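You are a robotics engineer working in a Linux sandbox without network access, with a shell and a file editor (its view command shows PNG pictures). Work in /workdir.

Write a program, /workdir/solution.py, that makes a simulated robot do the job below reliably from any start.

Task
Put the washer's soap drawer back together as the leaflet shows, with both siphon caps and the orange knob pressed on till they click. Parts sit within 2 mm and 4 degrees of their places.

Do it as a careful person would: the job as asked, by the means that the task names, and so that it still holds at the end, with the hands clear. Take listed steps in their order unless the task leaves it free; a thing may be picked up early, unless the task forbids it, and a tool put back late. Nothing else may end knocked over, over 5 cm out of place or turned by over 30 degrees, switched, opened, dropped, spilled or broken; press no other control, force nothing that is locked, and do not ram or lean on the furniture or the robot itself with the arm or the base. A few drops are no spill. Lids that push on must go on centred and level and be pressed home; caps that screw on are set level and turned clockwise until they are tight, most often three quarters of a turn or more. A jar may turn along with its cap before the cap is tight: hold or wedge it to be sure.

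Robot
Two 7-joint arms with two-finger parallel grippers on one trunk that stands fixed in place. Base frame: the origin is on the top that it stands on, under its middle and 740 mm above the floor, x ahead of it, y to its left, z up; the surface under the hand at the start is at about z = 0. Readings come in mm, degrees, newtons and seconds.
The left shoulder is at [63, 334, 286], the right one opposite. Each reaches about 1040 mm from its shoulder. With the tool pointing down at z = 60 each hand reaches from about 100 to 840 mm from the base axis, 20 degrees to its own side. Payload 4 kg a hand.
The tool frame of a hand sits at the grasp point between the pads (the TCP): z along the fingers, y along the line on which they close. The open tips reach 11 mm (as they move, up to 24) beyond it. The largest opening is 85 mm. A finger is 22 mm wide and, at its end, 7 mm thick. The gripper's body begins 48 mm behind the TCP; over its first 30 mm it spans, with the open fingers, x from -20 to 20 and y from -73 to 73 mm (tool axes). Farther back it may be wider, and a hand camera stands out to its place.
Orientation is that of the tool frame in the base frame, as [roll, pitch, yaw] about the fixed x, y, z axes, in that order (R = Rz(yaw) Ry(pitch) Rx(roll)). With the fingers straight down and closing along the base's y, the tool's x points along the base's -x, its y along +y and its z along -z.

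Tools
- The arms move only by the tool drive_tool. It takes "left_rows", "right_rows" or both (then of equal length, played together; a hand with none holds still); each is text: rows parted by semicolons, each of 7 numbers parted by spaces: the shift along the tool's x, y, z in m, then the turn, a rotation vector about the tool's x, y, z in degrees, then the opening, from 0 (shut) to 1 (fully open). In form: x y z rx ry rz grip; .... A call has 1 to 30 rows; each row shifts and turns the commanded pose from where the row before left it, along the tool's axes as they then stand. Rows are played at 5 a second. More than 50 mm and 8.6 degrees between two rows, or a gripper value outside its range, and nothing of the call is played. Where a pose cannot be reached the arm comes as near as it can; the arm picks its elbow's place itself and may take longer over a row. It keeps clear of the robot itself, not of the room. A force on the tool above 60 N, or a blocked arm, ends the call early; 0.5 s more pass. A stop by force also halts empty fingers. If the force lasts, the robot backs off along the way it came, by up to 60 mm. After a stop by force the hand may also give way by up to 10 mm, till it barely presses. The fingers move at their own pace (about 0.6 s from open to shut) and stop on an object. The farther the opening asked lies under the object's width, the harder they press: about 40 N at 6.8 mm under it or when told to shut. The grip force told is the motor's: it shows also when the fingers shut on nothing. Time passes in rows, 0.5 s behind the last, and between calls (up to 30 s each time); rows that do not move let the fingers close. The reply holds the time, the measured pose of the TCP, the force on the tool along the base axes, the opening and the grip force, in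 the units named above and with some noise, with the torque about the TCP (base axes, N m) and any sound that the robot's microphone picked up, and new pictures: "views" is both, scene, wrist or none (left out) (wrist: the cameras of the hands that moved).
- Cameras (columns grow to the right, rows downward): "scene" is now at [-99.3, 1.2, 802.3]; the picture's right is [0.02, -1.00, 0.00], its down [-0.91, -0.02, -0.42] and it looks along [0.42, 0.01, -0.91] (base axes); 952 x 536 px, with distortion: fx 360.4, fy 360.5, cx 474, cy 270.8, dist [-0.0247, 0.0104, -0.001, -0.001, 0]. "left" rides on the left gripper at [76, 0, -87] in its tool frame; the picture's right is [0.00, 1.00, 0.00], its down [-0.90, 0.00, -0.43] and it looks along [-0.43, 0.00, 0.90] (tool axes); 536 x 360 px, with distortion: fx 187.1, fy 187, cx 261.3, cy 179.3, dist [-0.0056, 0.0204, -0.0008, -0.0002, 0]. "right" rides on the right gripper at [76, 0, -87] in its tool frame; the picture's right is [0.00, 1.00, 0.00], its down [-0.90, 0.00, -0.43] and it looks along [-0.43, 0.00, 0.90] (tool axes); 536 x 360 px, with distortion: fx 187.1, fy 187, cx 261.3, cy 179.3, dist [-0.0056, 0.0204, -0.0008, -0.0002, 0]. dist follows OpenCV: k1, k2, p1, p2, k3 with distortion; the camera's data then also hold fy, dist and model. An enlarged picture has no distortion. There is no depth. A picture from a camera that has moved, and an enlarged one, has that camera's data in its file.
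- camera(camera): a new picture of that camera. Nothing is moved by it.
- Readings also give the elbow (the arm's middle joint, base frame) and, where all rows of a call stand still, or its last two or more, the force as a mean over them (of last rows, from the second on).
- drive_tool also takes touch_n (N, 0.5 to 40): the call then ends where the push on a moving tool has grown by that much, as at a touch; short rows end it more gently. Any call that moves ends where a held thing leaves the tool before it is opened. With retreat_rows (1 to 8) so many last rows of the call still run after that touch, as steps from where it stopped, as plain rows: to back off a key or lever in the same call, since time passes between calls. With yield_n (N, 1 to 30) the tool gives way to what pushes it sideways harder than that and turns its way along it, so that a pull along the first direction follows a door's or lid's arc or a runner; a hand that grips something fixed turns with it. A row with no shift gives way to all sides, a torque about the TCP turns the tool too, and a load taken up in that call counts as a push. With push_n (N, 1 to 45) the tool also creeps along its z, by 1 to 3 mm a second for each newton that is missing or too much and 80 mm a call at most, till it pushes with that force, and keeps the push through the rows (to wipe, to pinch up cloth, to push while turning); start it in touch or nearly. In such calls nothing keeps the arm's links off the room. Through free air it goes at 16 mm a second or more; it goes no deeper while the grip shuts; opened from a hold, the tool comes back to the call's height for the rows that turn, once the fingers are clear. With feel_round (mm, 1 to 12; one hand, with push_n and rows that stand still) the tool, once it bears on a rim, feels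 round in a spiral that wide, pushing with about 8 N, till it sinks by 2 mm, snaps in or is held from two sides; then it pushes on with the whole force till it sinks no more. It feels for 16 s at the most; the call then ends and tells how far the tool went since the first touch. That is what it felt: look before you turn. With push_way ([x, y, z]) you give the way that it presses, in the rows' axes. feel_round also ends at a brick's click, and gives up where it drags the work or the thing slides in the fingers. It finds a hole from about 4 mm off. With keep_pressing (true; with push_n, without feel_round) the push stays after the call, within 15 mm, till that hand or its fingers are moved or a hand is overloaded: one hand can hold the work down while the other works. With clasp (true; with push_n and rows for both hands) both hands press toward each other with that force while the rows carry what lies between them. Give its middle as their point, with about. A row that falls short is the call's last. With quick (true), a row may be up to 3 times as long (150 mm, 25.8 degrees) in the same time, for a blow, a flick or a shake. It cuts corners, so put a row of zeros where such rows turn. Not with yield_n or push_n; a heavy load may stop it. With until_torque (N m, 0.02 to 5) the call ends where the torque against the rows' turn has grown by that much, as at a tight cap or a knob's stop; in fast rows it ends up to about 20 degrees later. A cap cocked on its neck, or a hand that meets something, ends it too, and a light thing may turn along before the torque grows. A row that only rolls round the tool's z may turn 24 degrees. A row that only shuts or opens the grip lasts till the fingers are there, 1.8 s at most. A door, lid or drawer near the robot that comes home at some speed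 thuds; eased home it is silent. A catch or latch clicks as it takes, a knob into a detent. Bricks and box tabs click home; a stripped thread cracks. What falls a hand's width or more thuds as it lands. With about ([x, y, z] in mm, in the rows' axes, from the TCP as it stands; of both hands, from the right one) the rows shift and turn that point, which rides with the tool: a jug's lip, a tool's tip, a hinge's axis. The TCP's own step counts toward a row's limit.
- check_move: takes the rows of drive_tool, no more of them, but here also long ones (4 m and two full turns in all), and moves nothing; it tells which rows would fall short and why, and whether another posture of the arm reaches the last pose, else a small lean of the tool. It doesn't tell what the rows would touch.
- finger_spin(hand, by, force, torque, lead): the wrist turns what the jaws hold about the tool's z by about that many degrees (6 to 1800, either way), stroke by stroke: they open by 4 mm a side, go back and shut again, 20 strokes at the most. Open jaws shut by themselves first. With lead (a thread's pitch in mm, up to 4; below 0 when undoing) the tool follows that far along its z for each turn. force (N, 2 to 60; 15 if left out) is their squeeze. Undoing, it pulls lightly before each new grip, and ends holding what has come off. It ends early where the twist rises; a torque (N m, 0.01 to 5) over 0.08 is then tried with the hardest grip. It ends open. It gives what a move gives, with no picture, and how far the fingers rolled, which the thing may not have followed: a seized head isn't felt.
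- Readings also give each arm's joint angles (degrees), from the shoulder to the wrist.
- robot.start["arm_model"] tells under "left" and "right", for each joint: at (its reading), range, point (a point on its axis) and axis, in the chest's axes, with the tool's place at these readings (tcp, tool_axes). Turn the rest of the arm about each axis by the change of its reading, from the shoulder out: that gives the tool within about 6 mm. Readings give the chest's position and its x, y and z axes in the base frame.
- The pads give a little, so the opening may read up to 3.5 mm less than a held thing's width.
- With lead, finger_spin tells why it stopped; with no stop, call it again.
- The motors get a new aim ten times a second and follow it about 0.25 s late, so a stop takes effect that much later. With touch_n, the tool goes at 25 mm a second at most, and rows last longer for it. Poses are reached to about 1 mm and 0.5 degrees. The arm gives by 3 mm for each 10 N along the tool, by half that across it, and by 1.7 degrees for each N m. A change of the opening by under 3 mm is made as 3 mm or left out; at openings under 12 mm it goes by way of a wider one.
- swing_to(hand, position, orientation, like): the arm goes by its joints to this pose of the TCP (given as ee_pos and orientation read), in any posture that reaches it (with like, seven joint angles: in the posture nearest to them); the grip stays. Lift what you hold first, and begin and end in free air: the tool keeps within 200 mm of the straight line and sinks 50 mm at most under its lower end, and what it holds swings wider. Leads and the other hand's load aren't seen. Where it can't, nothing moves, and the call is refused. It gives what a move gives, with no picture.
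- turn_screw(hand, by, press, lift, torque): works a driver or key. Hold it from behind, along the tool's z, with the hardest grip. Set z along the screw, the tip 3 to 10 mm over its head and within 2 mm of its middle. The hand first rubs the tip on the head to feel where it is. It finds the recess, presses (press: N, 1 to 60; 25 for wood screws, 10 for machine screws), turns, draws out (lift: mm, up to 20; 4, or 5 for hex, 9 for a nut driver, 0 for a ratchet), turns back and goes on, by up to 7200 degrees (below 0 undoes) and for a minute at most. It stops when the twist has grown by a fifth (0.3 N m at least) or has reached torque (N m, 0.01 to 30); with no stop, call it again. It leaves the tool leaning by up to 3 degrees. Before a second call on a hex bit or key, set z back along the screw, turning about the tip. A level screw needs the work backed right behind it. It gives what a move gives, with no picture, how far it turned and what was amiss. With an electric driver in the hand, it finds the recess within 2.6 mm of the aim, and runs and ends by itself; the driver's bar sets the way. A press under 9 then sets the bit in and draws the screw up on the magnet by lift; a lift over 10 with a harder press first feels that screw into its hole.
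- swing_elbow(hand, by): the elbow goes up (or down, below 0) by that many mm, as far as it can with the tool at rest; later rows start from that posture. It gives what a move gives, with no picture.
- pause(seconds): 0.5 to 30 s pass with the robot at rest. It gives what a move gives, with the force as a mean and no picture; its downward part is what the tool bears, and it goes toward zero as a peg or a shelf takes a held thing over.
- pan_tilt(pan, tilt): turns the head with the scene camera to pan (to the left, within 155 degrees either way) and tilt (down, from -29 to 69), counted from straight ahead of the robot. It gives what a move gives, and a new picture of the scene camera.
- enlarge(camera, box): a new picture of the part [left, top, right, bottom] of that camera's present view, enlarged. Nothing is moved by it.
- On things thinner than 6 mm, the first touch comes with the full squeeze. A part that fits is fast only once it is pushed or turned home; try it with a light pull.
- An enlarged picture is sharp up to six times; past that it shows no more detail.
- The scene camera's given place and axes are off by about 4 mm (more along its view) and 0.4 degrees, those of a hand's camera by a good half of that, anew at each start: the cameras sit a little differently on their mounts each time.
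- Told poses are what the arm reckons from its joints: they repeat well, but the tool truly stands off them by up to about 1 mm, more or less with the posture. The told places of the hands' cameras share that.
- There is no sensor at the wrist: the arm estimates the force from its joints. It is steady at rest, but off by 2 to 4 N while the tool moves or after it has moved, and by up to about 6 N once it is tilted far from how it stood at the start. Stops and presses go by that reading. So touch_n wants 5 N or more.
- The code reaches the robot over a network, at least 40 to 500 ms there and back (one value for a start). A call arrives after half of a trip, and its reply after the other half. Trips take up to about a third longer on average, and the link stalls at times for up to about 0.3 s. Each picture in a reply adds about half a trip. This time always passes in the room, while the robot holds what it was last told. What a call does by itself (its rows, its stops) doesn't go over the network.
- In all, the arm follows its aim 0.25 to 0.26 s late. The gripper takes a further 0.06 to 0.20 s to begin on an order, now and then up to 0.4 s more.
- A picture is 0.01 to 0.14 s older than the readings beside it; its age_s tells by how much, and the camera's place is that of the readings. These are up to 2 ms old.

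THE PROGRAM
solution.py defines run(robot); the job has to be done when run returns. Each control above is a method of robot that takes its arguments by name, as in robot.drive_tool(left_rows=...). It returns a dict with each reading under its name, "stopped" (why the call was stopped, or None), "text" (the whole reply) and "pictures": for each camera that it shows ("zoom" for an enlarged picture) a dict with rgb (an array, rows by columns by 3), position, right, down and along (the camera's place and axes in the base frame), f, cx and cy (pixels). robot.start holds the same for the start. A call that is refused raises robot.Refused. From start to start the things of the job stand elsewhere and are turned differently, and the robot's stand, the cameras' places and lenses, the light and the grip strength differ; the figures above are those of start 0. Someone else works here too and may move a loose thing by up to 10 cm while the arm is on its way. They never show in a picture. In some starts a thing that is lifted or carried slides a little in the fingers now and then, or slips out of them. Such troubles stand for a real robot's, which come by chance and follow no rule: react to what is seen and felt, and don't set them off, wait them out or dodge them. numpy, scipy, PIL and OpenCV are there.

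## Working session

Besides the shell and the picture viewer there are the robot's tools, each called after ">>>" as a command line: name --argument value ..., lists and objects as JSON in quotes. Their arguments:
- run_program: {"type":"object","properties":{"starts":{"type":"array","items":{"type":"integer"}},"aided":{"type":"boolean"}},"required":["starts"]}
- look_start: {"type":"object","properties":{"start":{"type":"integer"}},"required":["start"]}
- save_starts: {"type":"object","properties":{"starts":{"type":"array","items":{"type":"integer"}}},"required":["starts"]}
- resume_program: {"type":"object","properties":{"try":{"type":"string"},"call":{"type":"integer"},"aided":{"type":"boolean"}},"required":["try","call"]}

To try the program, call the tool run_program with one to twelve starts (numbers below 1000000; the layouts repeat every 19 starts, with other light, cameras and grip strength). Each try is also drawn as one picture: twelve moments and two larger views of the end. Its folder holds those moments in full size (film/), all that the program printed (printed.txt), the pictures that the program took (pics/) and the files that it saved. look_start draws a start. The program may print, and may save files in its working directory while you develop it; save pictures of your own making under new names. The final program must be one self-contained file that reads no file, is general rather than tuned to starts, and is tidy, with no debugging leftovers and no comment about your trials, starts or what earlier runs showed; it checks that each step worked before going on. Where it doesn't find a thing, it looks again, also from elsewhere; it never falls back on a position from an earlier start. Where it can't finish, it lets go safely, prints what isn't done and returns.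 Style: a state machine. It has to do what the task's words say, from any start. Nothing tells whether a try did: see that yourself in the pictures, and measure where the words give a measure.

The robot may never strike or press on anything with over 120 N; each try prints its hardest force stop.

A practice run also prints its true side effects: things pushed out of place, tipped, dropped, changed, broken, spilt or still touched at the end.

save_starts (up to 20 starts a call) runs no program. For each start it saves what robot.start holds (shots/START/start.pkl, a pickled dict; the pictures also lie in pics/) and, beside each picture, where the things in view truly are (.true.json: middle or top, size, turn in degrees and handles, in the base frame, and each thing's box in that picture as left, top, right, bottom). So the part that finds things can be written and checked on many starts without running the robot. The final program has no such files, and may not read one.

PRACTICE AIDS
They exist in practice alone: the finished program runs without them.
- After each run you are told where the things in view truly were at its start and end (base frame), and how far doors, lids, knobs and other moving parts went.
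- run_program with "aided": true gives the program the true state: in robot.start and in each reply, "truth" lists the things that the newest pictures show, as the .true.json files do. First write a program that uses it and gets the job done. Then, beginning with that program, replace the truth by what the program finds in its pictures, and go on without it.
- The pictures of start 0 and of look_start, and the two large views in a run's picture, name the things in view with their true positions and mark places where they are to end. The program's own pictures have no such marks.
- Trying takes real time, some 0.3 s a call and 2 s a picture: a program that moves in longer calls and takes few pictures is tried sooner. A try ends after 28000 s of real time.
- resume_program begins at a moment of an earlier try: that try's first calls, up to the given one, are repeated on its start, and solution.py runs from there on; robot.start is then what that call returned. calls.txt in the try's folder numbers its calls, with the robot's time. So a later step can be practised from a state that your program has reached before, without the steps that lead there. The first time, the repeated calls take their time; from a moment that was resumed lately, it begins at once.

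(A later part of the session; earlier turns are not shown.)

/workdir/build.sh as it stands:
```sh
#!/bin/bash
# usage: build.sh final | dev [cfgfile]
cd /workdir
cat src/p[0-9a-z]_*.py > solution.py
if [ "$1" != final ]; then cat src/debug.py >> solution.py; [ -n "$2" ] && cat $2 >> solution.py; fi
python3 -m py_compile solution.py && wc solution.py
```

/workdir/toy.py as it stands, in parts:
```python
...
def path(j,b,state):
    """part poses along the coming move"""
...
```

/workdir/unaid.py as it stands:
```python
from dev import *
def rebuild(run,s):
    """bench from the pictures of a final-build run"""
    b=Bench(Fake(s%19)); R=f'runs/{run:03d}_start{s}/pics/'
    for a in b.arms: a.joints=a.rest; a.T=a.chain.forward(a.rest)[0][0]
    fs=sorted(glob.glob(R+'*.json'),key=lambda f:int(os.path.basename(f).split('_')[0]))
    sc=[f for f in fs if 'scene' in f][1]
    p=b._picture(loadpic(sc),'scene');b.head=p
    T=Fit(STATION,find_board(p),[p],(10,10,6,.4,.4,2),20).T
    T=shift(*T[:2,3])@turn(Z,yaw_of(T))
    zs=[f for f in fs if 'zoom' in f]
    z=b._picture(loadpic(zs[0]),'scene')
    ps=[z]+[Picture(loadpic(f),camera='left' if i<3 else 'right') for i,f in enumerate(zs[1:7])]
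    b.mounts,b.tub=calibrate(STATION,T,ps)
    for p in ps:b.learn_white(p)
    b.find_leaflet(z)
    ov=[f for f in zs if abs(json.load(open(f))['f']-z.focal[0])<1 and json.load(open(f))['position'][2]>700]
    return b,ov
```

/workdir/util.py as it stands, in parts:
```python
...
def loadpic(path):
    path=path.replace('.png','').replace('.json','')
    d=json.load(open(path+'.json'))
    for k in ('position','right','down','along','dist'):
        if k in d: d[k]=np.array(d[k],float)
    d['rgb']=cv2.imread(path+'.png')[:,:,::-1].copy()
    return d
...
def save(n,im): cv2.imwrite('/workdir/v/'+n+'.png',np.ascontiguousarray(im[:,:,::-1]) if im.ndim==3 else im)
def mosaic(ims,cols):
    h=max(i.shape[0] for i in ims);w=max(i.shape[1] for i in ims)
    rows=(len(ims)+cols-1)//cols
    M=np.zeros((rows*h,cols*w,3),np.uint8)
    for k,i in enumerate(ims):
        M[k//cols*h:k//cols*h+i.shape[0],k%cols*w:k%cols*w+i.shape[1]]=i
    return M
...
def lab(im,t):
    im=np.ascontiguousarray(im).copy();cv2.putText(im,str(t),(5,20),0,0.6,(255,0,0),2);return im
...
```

View /workdir/v/a.png

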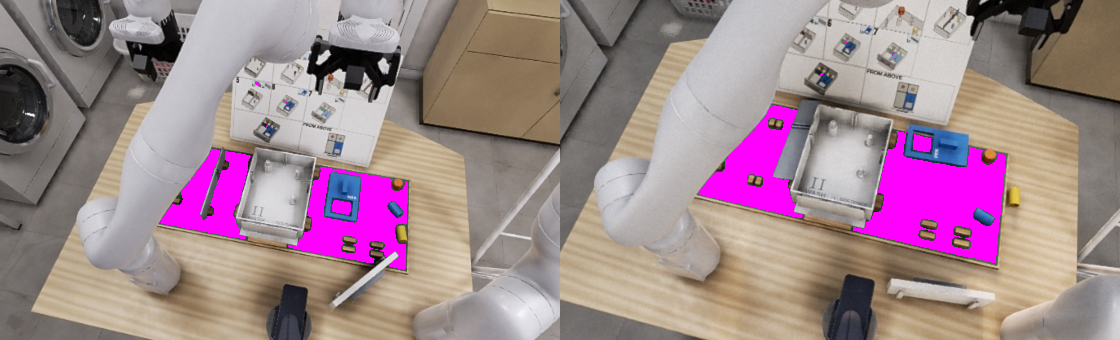

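```bash
cd /workdir; ./build.sh final; awk 'length>120' solution.py | wc -l; python3 -m pyflakes solution.py 2>&1 | head -3; grep -n "open(\|pickle\|truth\|debug\|TODO" solution.py | head; cp solution.py runs/final_033.py; rm -rf runs/src_033; cp -r src runs/src_033; md5sum solution.py
```

```text
  2289  13928 112835 solution.py
0
python3.13: No module named pyflakes
e2472a39910e7741f149ec500ac6b782  solution.py
```

>>> run_program --starts '[1000,1001,1002,1003,1004,1005,1006,1007,1008,1009]'

```text
start 1000: the program ran to its end; ended at 1352 s after 747 calls; force stops 0; side effects: none; picture: runs/033_start1000/film.png
truly, at the start (base frame, mm): long grey divider middle [320.0, 115.0, 34.0], turned -90.0 degrees; short white divider middle [365.0, 225.0, 34.0], turned -90.0 degrees; green liquid gate middle [265.0, 225.0, 41.0], turned -90.0 degrees; blue softener cover middle [362.0, -235.0, 23.0], turned -90.0 degrees; white drawer front middle [222.0, -300.0, 45.0], turned -90.0 degrees; blue siphon cap middle [497.0, -415.0, 10.0], turned -73.0 degrees; yellow siphon cap middle [366.0, -336.0, 19.0], turned 95.0 degrees; orange release knob middle [344.0, -449.0, 12.0], turned -5.0 degrees; soap drawer leaflet middle [590.0, -64.0, 133.0], turned -91.0 degrees; soap drawer tub middle [319.0, -60.0, 37.0], turned -90.0 degrees; green work board middle [320.0, -60.0, 12.0], turned -90.0 degrees
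truly, at the end (base frame, mm): long grey divider middle [331.0, -59.0, 38.0], turned -90.0 degrees; short white divider middle [361.0, -102.0, 38.0], turned -90.0 degrees; green liquid gate middle [361.0, -17.0, 45.0], turned -90.0 degrees; blue softener cover middle [291.0, -101.0, 72.0], turned -90.0 degrees; white drawer front middle [203.0, -59.0, 48.0], turned -90.0 degrees; blue siphon cap middle [318.0, -101.0, 37.0], turned 1.0 degrees; yellow siphon cap middle [399.0, -102.0, 37.0], turned 179.0 degrees; orange release knob middle [405.0, -18.0, 60.0], turned -128.0 degrees
blue siphon cap: it does not sit in its place
orange knob: it slipped out of the fingers
short divider: it does not sit in its place
short divider: it does not sit in its place
The soap drawer is together.

start 1001: the program ran to its end; ended at 891 s after 479 calls; force stops 0; side effects: none; picture: runs/033_start1001/film.png
truly, at the start (base frame, mm): long grey divider middle [270.0, 165.0, 34.0], turned -90.0 degrees; short white divider middle [315.0, 275.0, 34.0], turned -90.0 degrees; green liquid gate middle [215.0, 275.0, 41.0], turned -90.0 degrees; blue softener cover middle [346.0, -185.0, 23.0], turned -122.0 degrees; white drawer front middle [172.0, -250.0, 45.0], turned -90.0 degrees; blue siphon cap middle [341.0, -411.0, 10.0], turned -67.0 degrees; yellow siphon cap middle [247.0, -402.0, 10.0], turned -76.0 degrees; orange release knob middle [420.0, -377.0, 11.0], turned -157.0 degrees; soap drawer leaflet middle [540.0, -10.0, 133.0], turned -90.0 degrees; soap drawer tub middle [269.0, -10.0, 37.0], turned -90.0 degrees; green work board middle [270.0, -10.0, 12.0], turned -90.0 degrees
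truly, at the end (base frame, mm): long grey divider middle [281.0, -10.0, 38.0], turned -90.0 degrees; short white divider middle [311.0, -52.0, 38.0], turned -90.0 degrees; green liquid gate middle [310.0, 32.0, 45.0], turned -90.0 degrees; blue softener cover middle [241.0, -52.0, 72.0], turned -90.0 degrees; white drawer front middle [153.0, -10.0, 48.0], turned -90.0 degrees; blue siphon cap middle [269.0, -52.0, 37.0], turned -9.0 degrees; yellow siphon cap middle [350.0, -52.0, 37.0], turned -180.0 degrees; orange release knob middle [355.0, 32.0, 60.0], turned -115.0 degrees
The soap drawer is together.

start 1002: the program ran to its end; ended at 775 s after 506 calls; force stops 0; side effects: none; picture: runs/033_start1002/film.png
truly, at the start (base frame, mm): long grey divider middle [320.0, 215.0, 34.0], turned -90.0 degrees; short white divider middle [365.0, 325.0, 34.0], turned -90.0 degrees; green liquid gate middle [265.0, 325.0, 41.0], turned -90.0 degrees; blue softener cover middle [336.0, -132.0, 23.0], turned -78.0 degrees; white drawer front middle [232.0, -305.0, 45.0], turned 27.0 degrees; blue siphon cap middle [425.0, -343.0, 10.0], turned -129.0 degrees; yellow siphon cap middle [387.0, -217.0, 19.0], turned 88.0 degrees; orange release knob middle [453.0, -215.0, 20.0], turned 99.0 degrees; soap drawer leaflet middle [576.0, 105.0, 133.0], turned -89.0 degrees; soap drawer tub middle [319.0, 40.0, 37.0], turned -90.0 degrees; green work board middle [320.0, 40.0, 12.0], turned -90.0 degrees
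truly, at the end (base frame, mm): long grey divider middle [331.0, 39.0, 38.0], turned -90.0 degrees; short white divider middle [361.0, -3.0, 38.0], turned -90.0 degrees; green liquid gate middle [360.0, 81.0, 45.0], turned -90.0 degrees; blue softener cover middle [291.0, -2.0, 72.0], turned -90.0 degrees; white drawer front middle [203.0, 39.0, 48.0], turned -90.0 degrees; blue siphon cap middle [319.0, -3.0, 37.0], turned 180.0 degrees; yellow siphon cap middle [400.0, -3.0, 37.0], turned -90.0 degrees; orange release knob middle [404.0, 81.0, 60.0], turned 83.0 degrees
The soap drawer is together.

start 1003: the program ran to its end; ended at 813 s after 541 calls; force stops 0; side effects: none; picture: runs/033_start1003/film.png
truly, at the start (base frame, mm): long grey divider middle [270.0, 215.0, 34.0], turned -90.0 degrees; short white divider middle [315.0, 325.0, 34.0], turned -90.0 degrees; green liquid gate middle [215.0, 325.0, 41.0], turned -90.0 degrees; blue softener cover middle [312.0, -135.0, 23.0], turned -90.0 degrees; white drawer front middle [172.0, -200.0, 45.0], turned -90.0 degrees; blue siphon cap middle [316.0, -234.0, 19.0], turned -117.0 degrees; yellow siphon cap middle [402.0, -301.0, 19.0], turned -2.0 degrees; orange release knob middle [242.0, -307.0, 20.0], turned -123.0 degrees; soap drawer leaflet middle [535.0, 54.0, 133.0], turned -91.0 degrees; soap drawer tub middle [269.0, 40.0, 37.0], turned -90.0 degrees; green work board middle [270.0, 40.0, 12.0], turned -90.0 degrees
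truly, at the end (base frame, mm): long grey divider middle [281.0, 40.0, 38.0], turned -90.0 degrees; short white divider middle [311.0, -1.0, 38.0], turned -90.0 degrees; green liquid gate middle [311.0, 82.0, 45.0], turned -90.0 degrees; blue softener cover middle [241.0, -1.0, 72.0], turned -90.0 degrees; white drawer front middle [153.0, 40.0, 48.0], turned -90.0 degrees; yellow siphon cap middle [350.0, -2.0, 37.0], turned -179.0 degrees; orange release knob middle [355.0, 82.0, 60.0], turned -167.0 degrees
short divider: it does not sit in its place
The soap drawer is together.

start 1004: the program ran to its end; ended at 730 s after 507 calls; force stops 0; side effects: none; picture: runs/033_start1004/film.png
truly, at the start (base frame, mm): long grey divider middle [320.0, 165.0, 34.0], turned -90.0 degrees; short white divider middle [365.0, 275.0, 34.0], turned -90.0 degrees; green liquid gate middle [265.0, 275.0, 41.0], turned -90.0 degrees; blue softener cover middle [362.0, -185.0, 23.0], turned -90.0 degrees; white drawer front middle [187.0, -240.0, 45.0], turned -95.0 degrees; blue siphon cap middle [435.0, -297.0, 19.0], turned -32.0 degrees; yellow siphon cap middle [346.0, -269.0, 19.0], turned 29.0 degrees; orange release knob middle [384.0, -429.0, 11.0], turned 114.0 degrees; soap drawer leaflet middle [581.0, -50.0, 133.0], turned -91.0 degrees; soap drawer tub middle [319.0, -10.0, 37.0], turned -90.0 degrees; green work board middle [320.0, -10.0, 12.0], turned -90.0 degrees
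truly, at the end (base frame, mm): long grey divider middle [331.0, -11.0, 38.0], turned -90.0 degrees; short white divider middle [361.0, -53.0, 38.0], turned -90.0 degrees; green liquid gate middle [361.0, 32.0, 45.0], turned -90.0 degrees; blue softener cover middle [291.0, -52.0, 72.0], turned -90.0 degrees; white drawer front middle [202.0, -10.0, 48.0], turned -90.0 degrees; blue siphon cap middle [318.0, -53.0, 37.0], turned 29.0 degrees; yellow siphon cap middle [399.0, -53.0, 37.0], turned -180.0 degrees; orange release knob middle [404.0, 31.0, 60.0], turned 138.0 degrees
The soap drawer is together.

start 1005: the program ran to its end; ended at 1450 s after 689 calls; force stops 0; side effects: none; picture: runs/033_start1005/film.png
truly, at the start (base frame, mm): long grey divider middle [353.0, 292.0, 15.0], turned -143.0 degrees; short white divider middle [365.0, 375.0, 34.0], turned -90.0 degrees; green liquid gate middle [265.0, 375.0, 41.0], turned -90.0 degrees; blue softener cover middle [388.0, -78.0, 23.0], turned 116.0 degrees; white drawer front middle [222.0, -150.0, 45.0], turned -90.0 degrees; blue siphon cap middle [323.0, -193.0, 19.0], turned 37.0 degrees; yellow siphon cap middle [443.0, -178.0, 19.0], turned 0.0 degrees; orange release knob middle [352.0, -246.0, 20.0], turned 14.0 degrees; soap drawer tub middle [319.0, 90.0, 37.0], turned -90.0 degrees; soap drawer leaflet middle [583.0, 91.0, 133.0], turned -89.0 degrees; green work board middle [320.0, 90.0, 12.0], turned -90.0 degrees
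truly, at the end (base frame, mm): long grey divider middle [331.0, 89.0, 38.0], turned -90.0 degrees; short white divider middle [361.0, 48.0, 38.0], turned -90.0 degrees; green liquid gate middle [360.0, 131.0, 45.0], turned -90.0 degrees; blue softener cover middle [291.0, 48.0, 72.0], turned -90.0 degrees; white drawer front middle [203.0, 90.0, 48.0], turned -90.0 degrees; blue siphon cap middle [318.0, 47.0, 37.0], turned 90.0 degrees; yellow siphon cap middle [399.0, 48.0, 37.0], turned -180.0 degrees; orange release knob middle [404.0, 132.0, 60.0], turned 89.0 degrees; navy hand towel middle [462.0, -746.0, 384.0], its own corners [[450.0, -548.0, 210.0], [454.0, -935.0, 219.0], [466.0, -946.0, 212.0], [478.0, -568.0, 219.0]], 6% lying open
blue siphon cap: it slipped out of the fingers
orange knob: it slipped out of the fingers
orange knob: the fingers missed it
orange knob: the fingers missed it
orange knob: there is no room for the fingers
orange knob: the fingers missed it
orange knob: laid down to be taken anew
The soap drawer is together.

start 1006: the program ran to its end; ended at 776 s after 503 calls; force stops 0; side effects: none; picture: runs/033_start1006/film.png
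truly, at the start (base frame, mm): long grey divider middle [270.0, 265.0, 34.0], turned -90.0 degrees; short white divider middle [315.0, 375.0, 34.0], turned -90.0 degrees; green liquid gate middle [215.0, 375.0, 41.0], turned -90.0 degrees; blue softener cover middle [285.0, -103.0, 23.0], turned 90.0 degrees; white drawer front middle [172.0, -150.0, 45.0], turned -90.0 degrees; blue siphon cap middle [397.0, -165.0, 19.0], turned 139.0 degrees; yellow siphon cap middle [347.0, -316.0, 10.0], turned -173.0 degrees; orange release knob middle [239.0, -183.0, 20.0], turned -73.0 degrees; soap drawer leaflet middle [541.0, 67.0, 133.0], turned -92.0 degrees; soap drawer tub middle [269.0, 90.0, 37.0], turned -90.0 degrees; green work board middle [270.0, 90.0, 12.0], turned -90.0 degrees
truly, at the end (base frame, mm): long grey divider middle [281.0, 90.0, 38.0], turned -90.0 degrees; short white divider middle [311.0, 48.0, 38.0], turned -90.0 degrees; green liquid gate middle [311.0, 132.0, 45.0], turned -90.0 degrees; blue softener cover middle [241.0, 48.0, 72.0], turned -90.0 degrees; white drawer front middle [154.0, 90.0, 48.0], turned -90.0 degrees; yellow siphon cap middle [350.0, 48.0, 37.0], turned 120.0 degrees; orange release knob middle [355.0, 132.0, 60.0], turned -55.0 degrees; navy hand towel middle [412.0, -746.0, 384.0], its own corners [[400.0, -548.0, 210.0], [404.0, -935.0, 219.0], [416.0, -946.0, 212.0], [428.0, -568.0, 219.0]], 6% lying open
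The soap drawer is together.

start 1007: the program ran to its end; ended at 966 s after 569 calls; force stops 0; side effects: none; picture: runs/033_start1007/film.png
truly, at the start (base frame, mm): long grey divider middle [320.0, 265.0, 34.0], turned -90.0 degrees; short white divider middle [365.0, 375.0, 34.0], turned -90.0 degrees; green liquid gate middle [265.0, 375.0, 41.0], turned -90.0 degrees; blue softener cover middle [362.0, -85.0, 23.0], turned -90.0 degrees; white drawer front middle [148.0, -148.0, 41.0], turned 109.0 degrees; blue siphon cap middle [339.0, -157.0, 19.0], turned 132.0 degrees; yellow siphon cap middle [402.0, -294.0, 10.0], turned 41.0 degrees; orange release knob middle [388.0, -227.0, 20.0], turned 60.0 degrees; soap drawer leaflet middle [584.0, 101.0, 133.0], turned -91.0 degrees; soap drawer tub middle [319.0, 90.0, 37.0], turned -90.0 degrees; green work board middle [320.0, 90.0, 12.0], turned -90.0 degrees
truly, at the end (base frame, mm): long grey divider middle [331.0, 90.0, 38.0], turned -90.0 degrees; short white divider middle [361.0, 47.0, 38.0], turned -90.0 degrees; green liquid gate middle [361.0, 131.0, 45.0], turned -90.0 degrees; blue softener cover middle [291.0, 48.0, 72.0], turned -90.0 degrees; white drawer front middle [203.0, 90.0, 48.0], turned -90.0 degrees; blue siphon cap middle [319.0, 48.0, 37.0], turned -150.0 degrees; yellow siphon cap middle [400.0, 48.0, 37.0], turned -63.0 degrees; orange release knob middle [405.0, 132.0, 60.0], turned 34.0 degrees; navy hand towel middle [462.0, -746.0, 384.0], its own corners [[450.0, -548.0, 210.0], [454.0, -935.0, 219.0], [466.0, -946.0, 212.0], [478.0, -568.0, 219.0]], 6% lying open
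blue siphon cap: it slipped out of the fingers
blue siphon cap: it slipped out of the fingers
softener cover: it slipped out of the fingers
The soap drawer is together.

start 1008: the program ran to its end; ended at 900 s after 464 calls; force stops 0; side effects: none; picture: runs/033_start1008/film.png
truly, at the start (base frame, mm): long grey divider middle [320.0, 215.0, 34.0], turned -90.0 degrees; short white divider middle [365.0, 325.0, 34.0], turned -90.0 degrees; green liquid gate middle [265.0, 325.0, 41.0], turned -90.0 degrees; blue softener cover middle [362.0, -135.0, 23.0], turned -90.0 degrees; white drawer front middle [222.0, -200.0, 45.0], turned -90.0 degrees; blue siphon cap middle [424.0, -358.0, 10.0], turned -94.0 degrees; yellow siphon cap middle [518.0, -335.0, 10.0], turned 172.0 degrees; orange release knob middle [377.0, -236.0, 20.0], turned 26.0 degrees; soap drawer leaflet middle [581.0, 54.0, 133.0], turned -92.0 degrees; soap drawer tub middle [319.0, 40.0, 37.0], turned -90.0 degrees; green work board middle [320.0, 40.0, 12.0], turned -90.0 degrees
truly, at the end (base frame, mm): long grey divider middle [331.0, 40.0, 38.0], turned -90.0 degrees; short white divider middle [361.0, -2.0, 38.0], turned -90.0 degrees; green liquid gate middle [361.0, 82.0, 45.0], turned -90.0 degrees; blue softener cover middle [291.0, -1.0, 72.0], turned -90.0 degrees; white drawer front middle [202.0, 40.0, 48.0], turned -90.0 degrees; yellow siphon cap middle [399.0, -2.0, 37.0], turned -135.0 degrees; orange release knob middle [404.0, 82.0, 60.0], turned 15.0 degrees
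The soap drawer is together.

start 1009: the program ran to its end; ended at 779 s after 492 calls; force stops 0; side effects: none; picture: runs/033_start1009/film.png
truly, at the start (base frame, mm): long grey divider middle [320.0, 165.0, 34.0], turned -90.0 degrees; short white divider middle [365.0, 275.0, 34.0], turned -90.0 degrees; green liquid gate middle [265.0, 275.0, 41.0], turned -90.0 degrees; blue softener cover middle [362.0, -185.0, 23.0], turned -90.0 degrees; white drawer front middle [222.0, -250.0, 45.0], turned -90.0 degrees; blue siphon cap middle [315.0, -256.0, 19.0], turned 91.0 degrees; yellow siphon cap middle [352.0, -267.0, 19.0], turned 164.0 degrees; orange release knob middle [445.0, -311.0, 20.0], turned 126.0 degrees; soap drawer leaflet middle [590.0, -5.0, 133.0], turned -89.0 degrees; soap drawer tub middle [319.0, -10.0, 37.0], turned -90.0 degrees; green work board middle [320.0, -10.0, 12.0], turned -90.0 degrees
truly, at the end (base frame, mm): long grey divider middle [331.0, -10.0, 38.0], turned -90.0 degrees; short white divider middle [361.0, -52.0, 38.0], turned -90.0 degrees; green liquid gate middle [361.0, 32.0, 45.0], turned -90.0 degrees; blue softener cover middle [291.0, -52.0, 72.0], turned -90.0 degrees; white drawer front middle [203.0, -11.0, 48.0], turned -90.0 degrees; blue siphon cap middle [319.0, -52.0, 37.0], turned -180.0 degrees; yellow siphon cap middle [400.0, -52.0, 37.0], turned 121.0 degrees; orange release knob middle [404.0, 32.0, 60.0], turned 122.0 degrees
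short divider: it slipped out of the fingers
The soap drawer is together.
```

```bash
cd /workdir; md5sum solution.py; ls runs/033_start1000/film | tr '\n' ' '; python3 - <<'E'
from dev import *
ims=[]
for s in range(1000,1010):
    fs=sorted(glob.glob(f'runs/033_start{s}/pics/*_zoom.json'),key=lambda f:int(os.path.basename(f).split('_')[0]))
    ims.append(lab(cv2.resize(loadpic(fs[-1])['rgb'],(380,214),interpolation=cv2.INTER_AREA),s))
save('a',mosaic(ims,4))
E
```

```text
e2472a39910e7741f149ec500ac6b782  solution.py
00_0s.png 01_40s.png 02_87s.png 03_139s.png 04_205s.png 05_294s.png 06_462s.png 07_644s.png 08_840s.png 09_988s.png 10_1164s.png 11_1352s.png 
```

View /workdir/v/a.png

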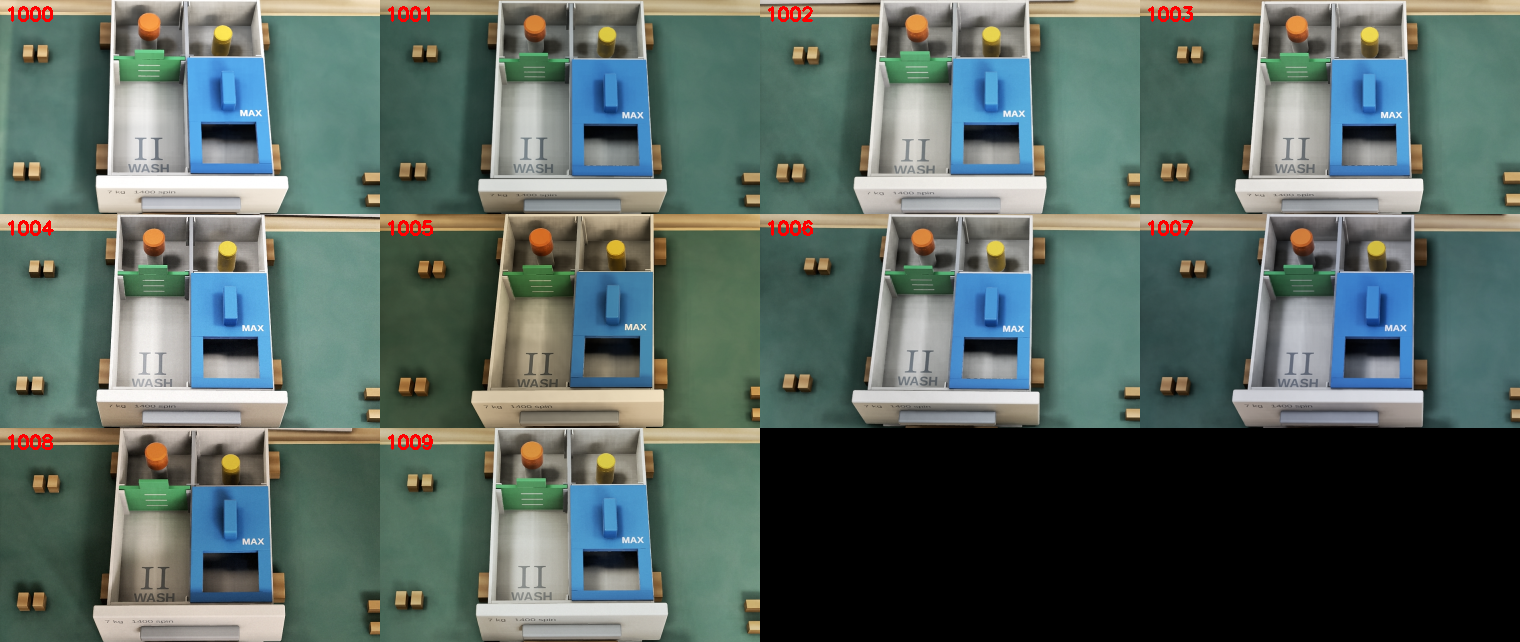

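```bash
cd /workdir; python3 - <<'E'
from unaid import *
for s in (1003,1000):
    b,ov=rebuild(33,s);print(s,[os.path.basename(f)[:3] for f in ov])
b,ov=rebuild(33,1003)
n=[int(os.path.basename(f)[:3]) for f in ov]
fs=[f for f in sorted(glob.glob('runs/033_start1003/pics/*_zoom.json')) if n[6]<int(os.path.basename(f)[:3])<=n[7]][-19:]
save('a',mosaic([lab(cv2.resize(loadpic(f)['rgb'],(310,200),interpolation=cv2.INTER_AREA),os.path.basename(f)[:3]) for f in fs],5))
E
```

```text
1003 ['008']
1000 ['008', '028', '042', '146', '155', '238', '263', '284', '293', '376', '429', '482', '550', '551', '629', '630', '666', '674', '736', '746']Traceback (most recent call last):
  File "<stdin>", line 6, in <module>
IndexError: list index out of range
```

View /workdir/v/a.png

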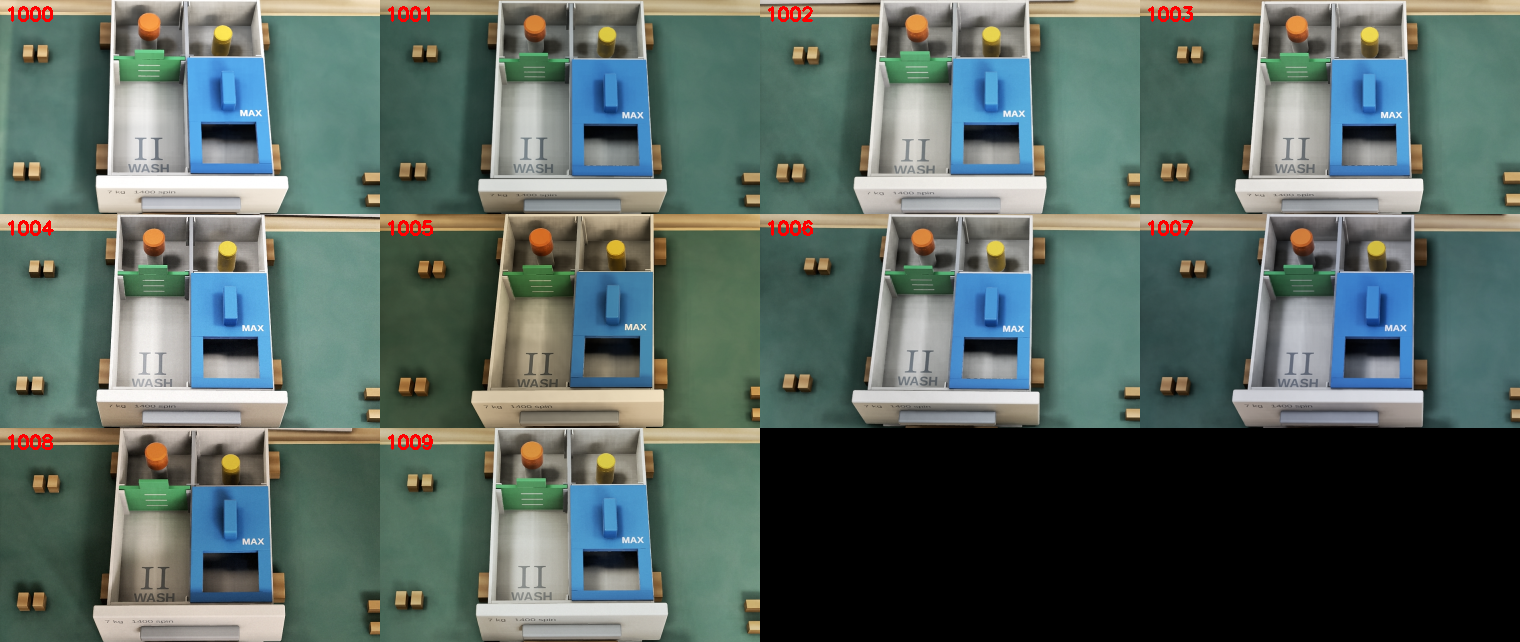

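```bash
cd /workdir; python3 - <<'E'
from unaid import *
A=sorted(glob.glob('runs/033_start1000/pics/*_zoom.json'));num=lambda f:int(os.path.basename(f)[:3])
fs=[f for f in A if num(f)<=146][-8:][1:8:2]+[f for f in A if num(f)<=550][-14:][1::2]+[f for f in A if num(f)<=629][-8:][1::2]
save('a',mosaic([lab(cv2.resize(loadpic(f)['rgb'],(390,250),interpolation=cv2.INTER_AREA),num(f)) for f in fs],4))
E
```

```text
(no output)
```

View /workdir/v/a.png

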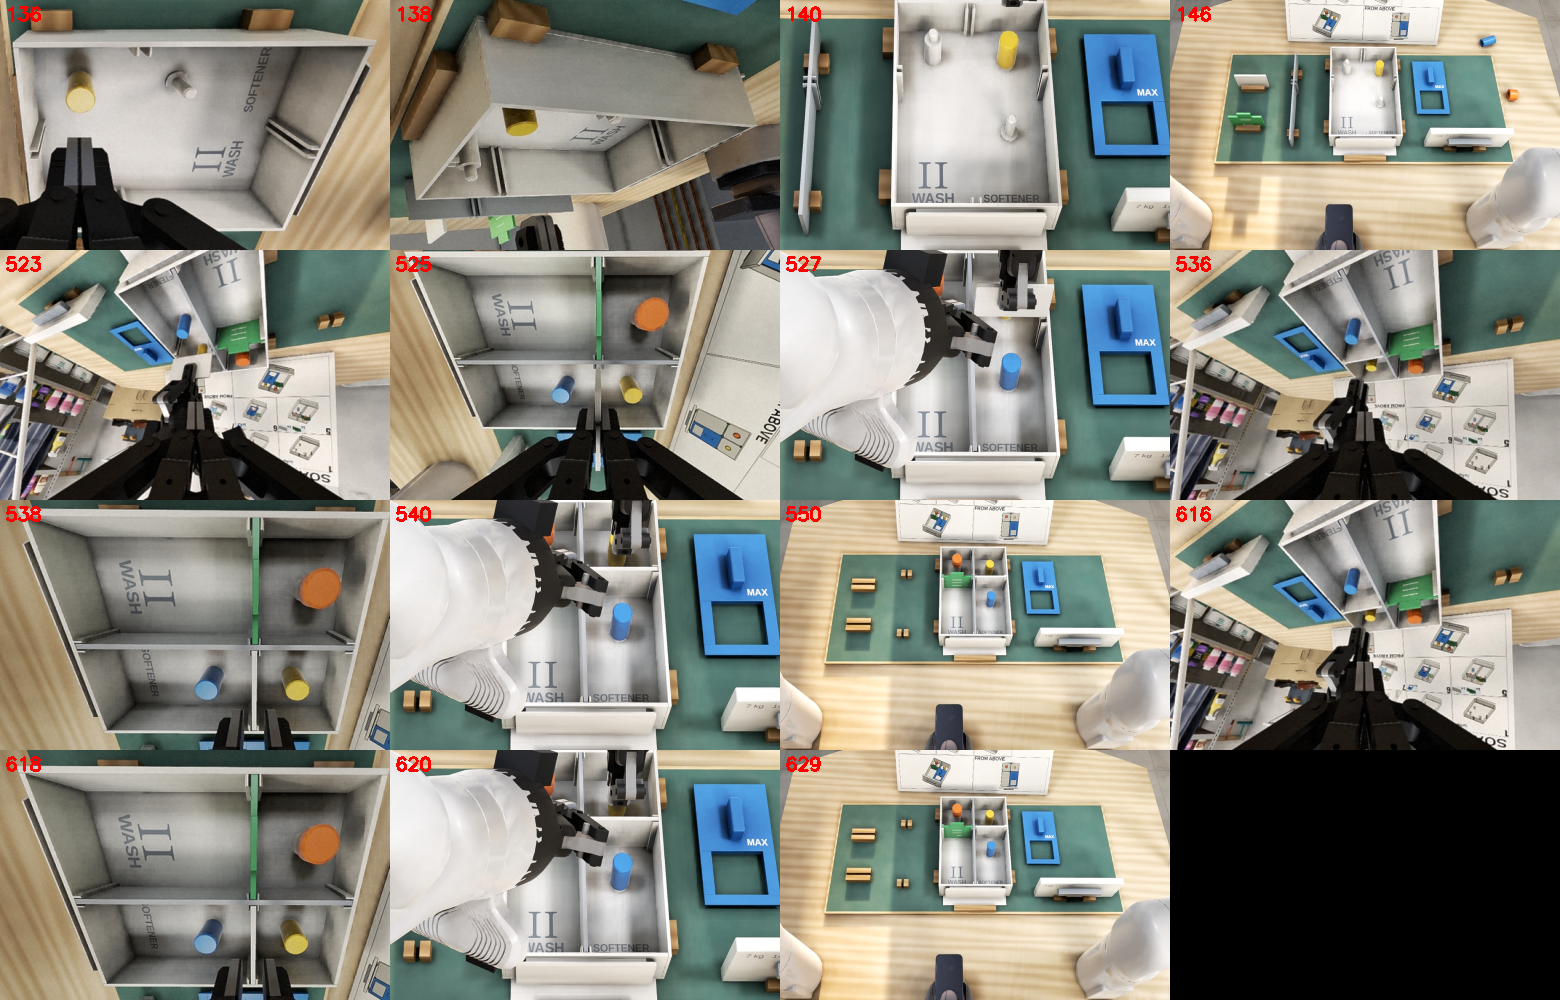

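```bash
cd /workdir && md5sum solution.py runs/final_033.py && wc -l solution.py && python3 -m py_compile solution.py && echo compiled && grep -n -i -E "open\(|pickle|np\.load|imread|imwrite|truth|debug|start [0-9]|trial|earlier run|TODO" solution.py | head -30; ls runs | tail -20
```

```text
e2472a39910e7741f149ec500ac6b782  solution.py
e2472a39910e7741f149ec500ac6b782  runs/final_033.py
2289 solution.py
compiled
033_start1001
033_start1002
033_start1003
033_start1004
033_start1005
033_start1006
033_start1007
033_start1008
033_start1009
final_021.py
final_033.py
sol_010.py
src_011
src_012
src_015
src_017
src_019
src_021
src_030
src_033
```

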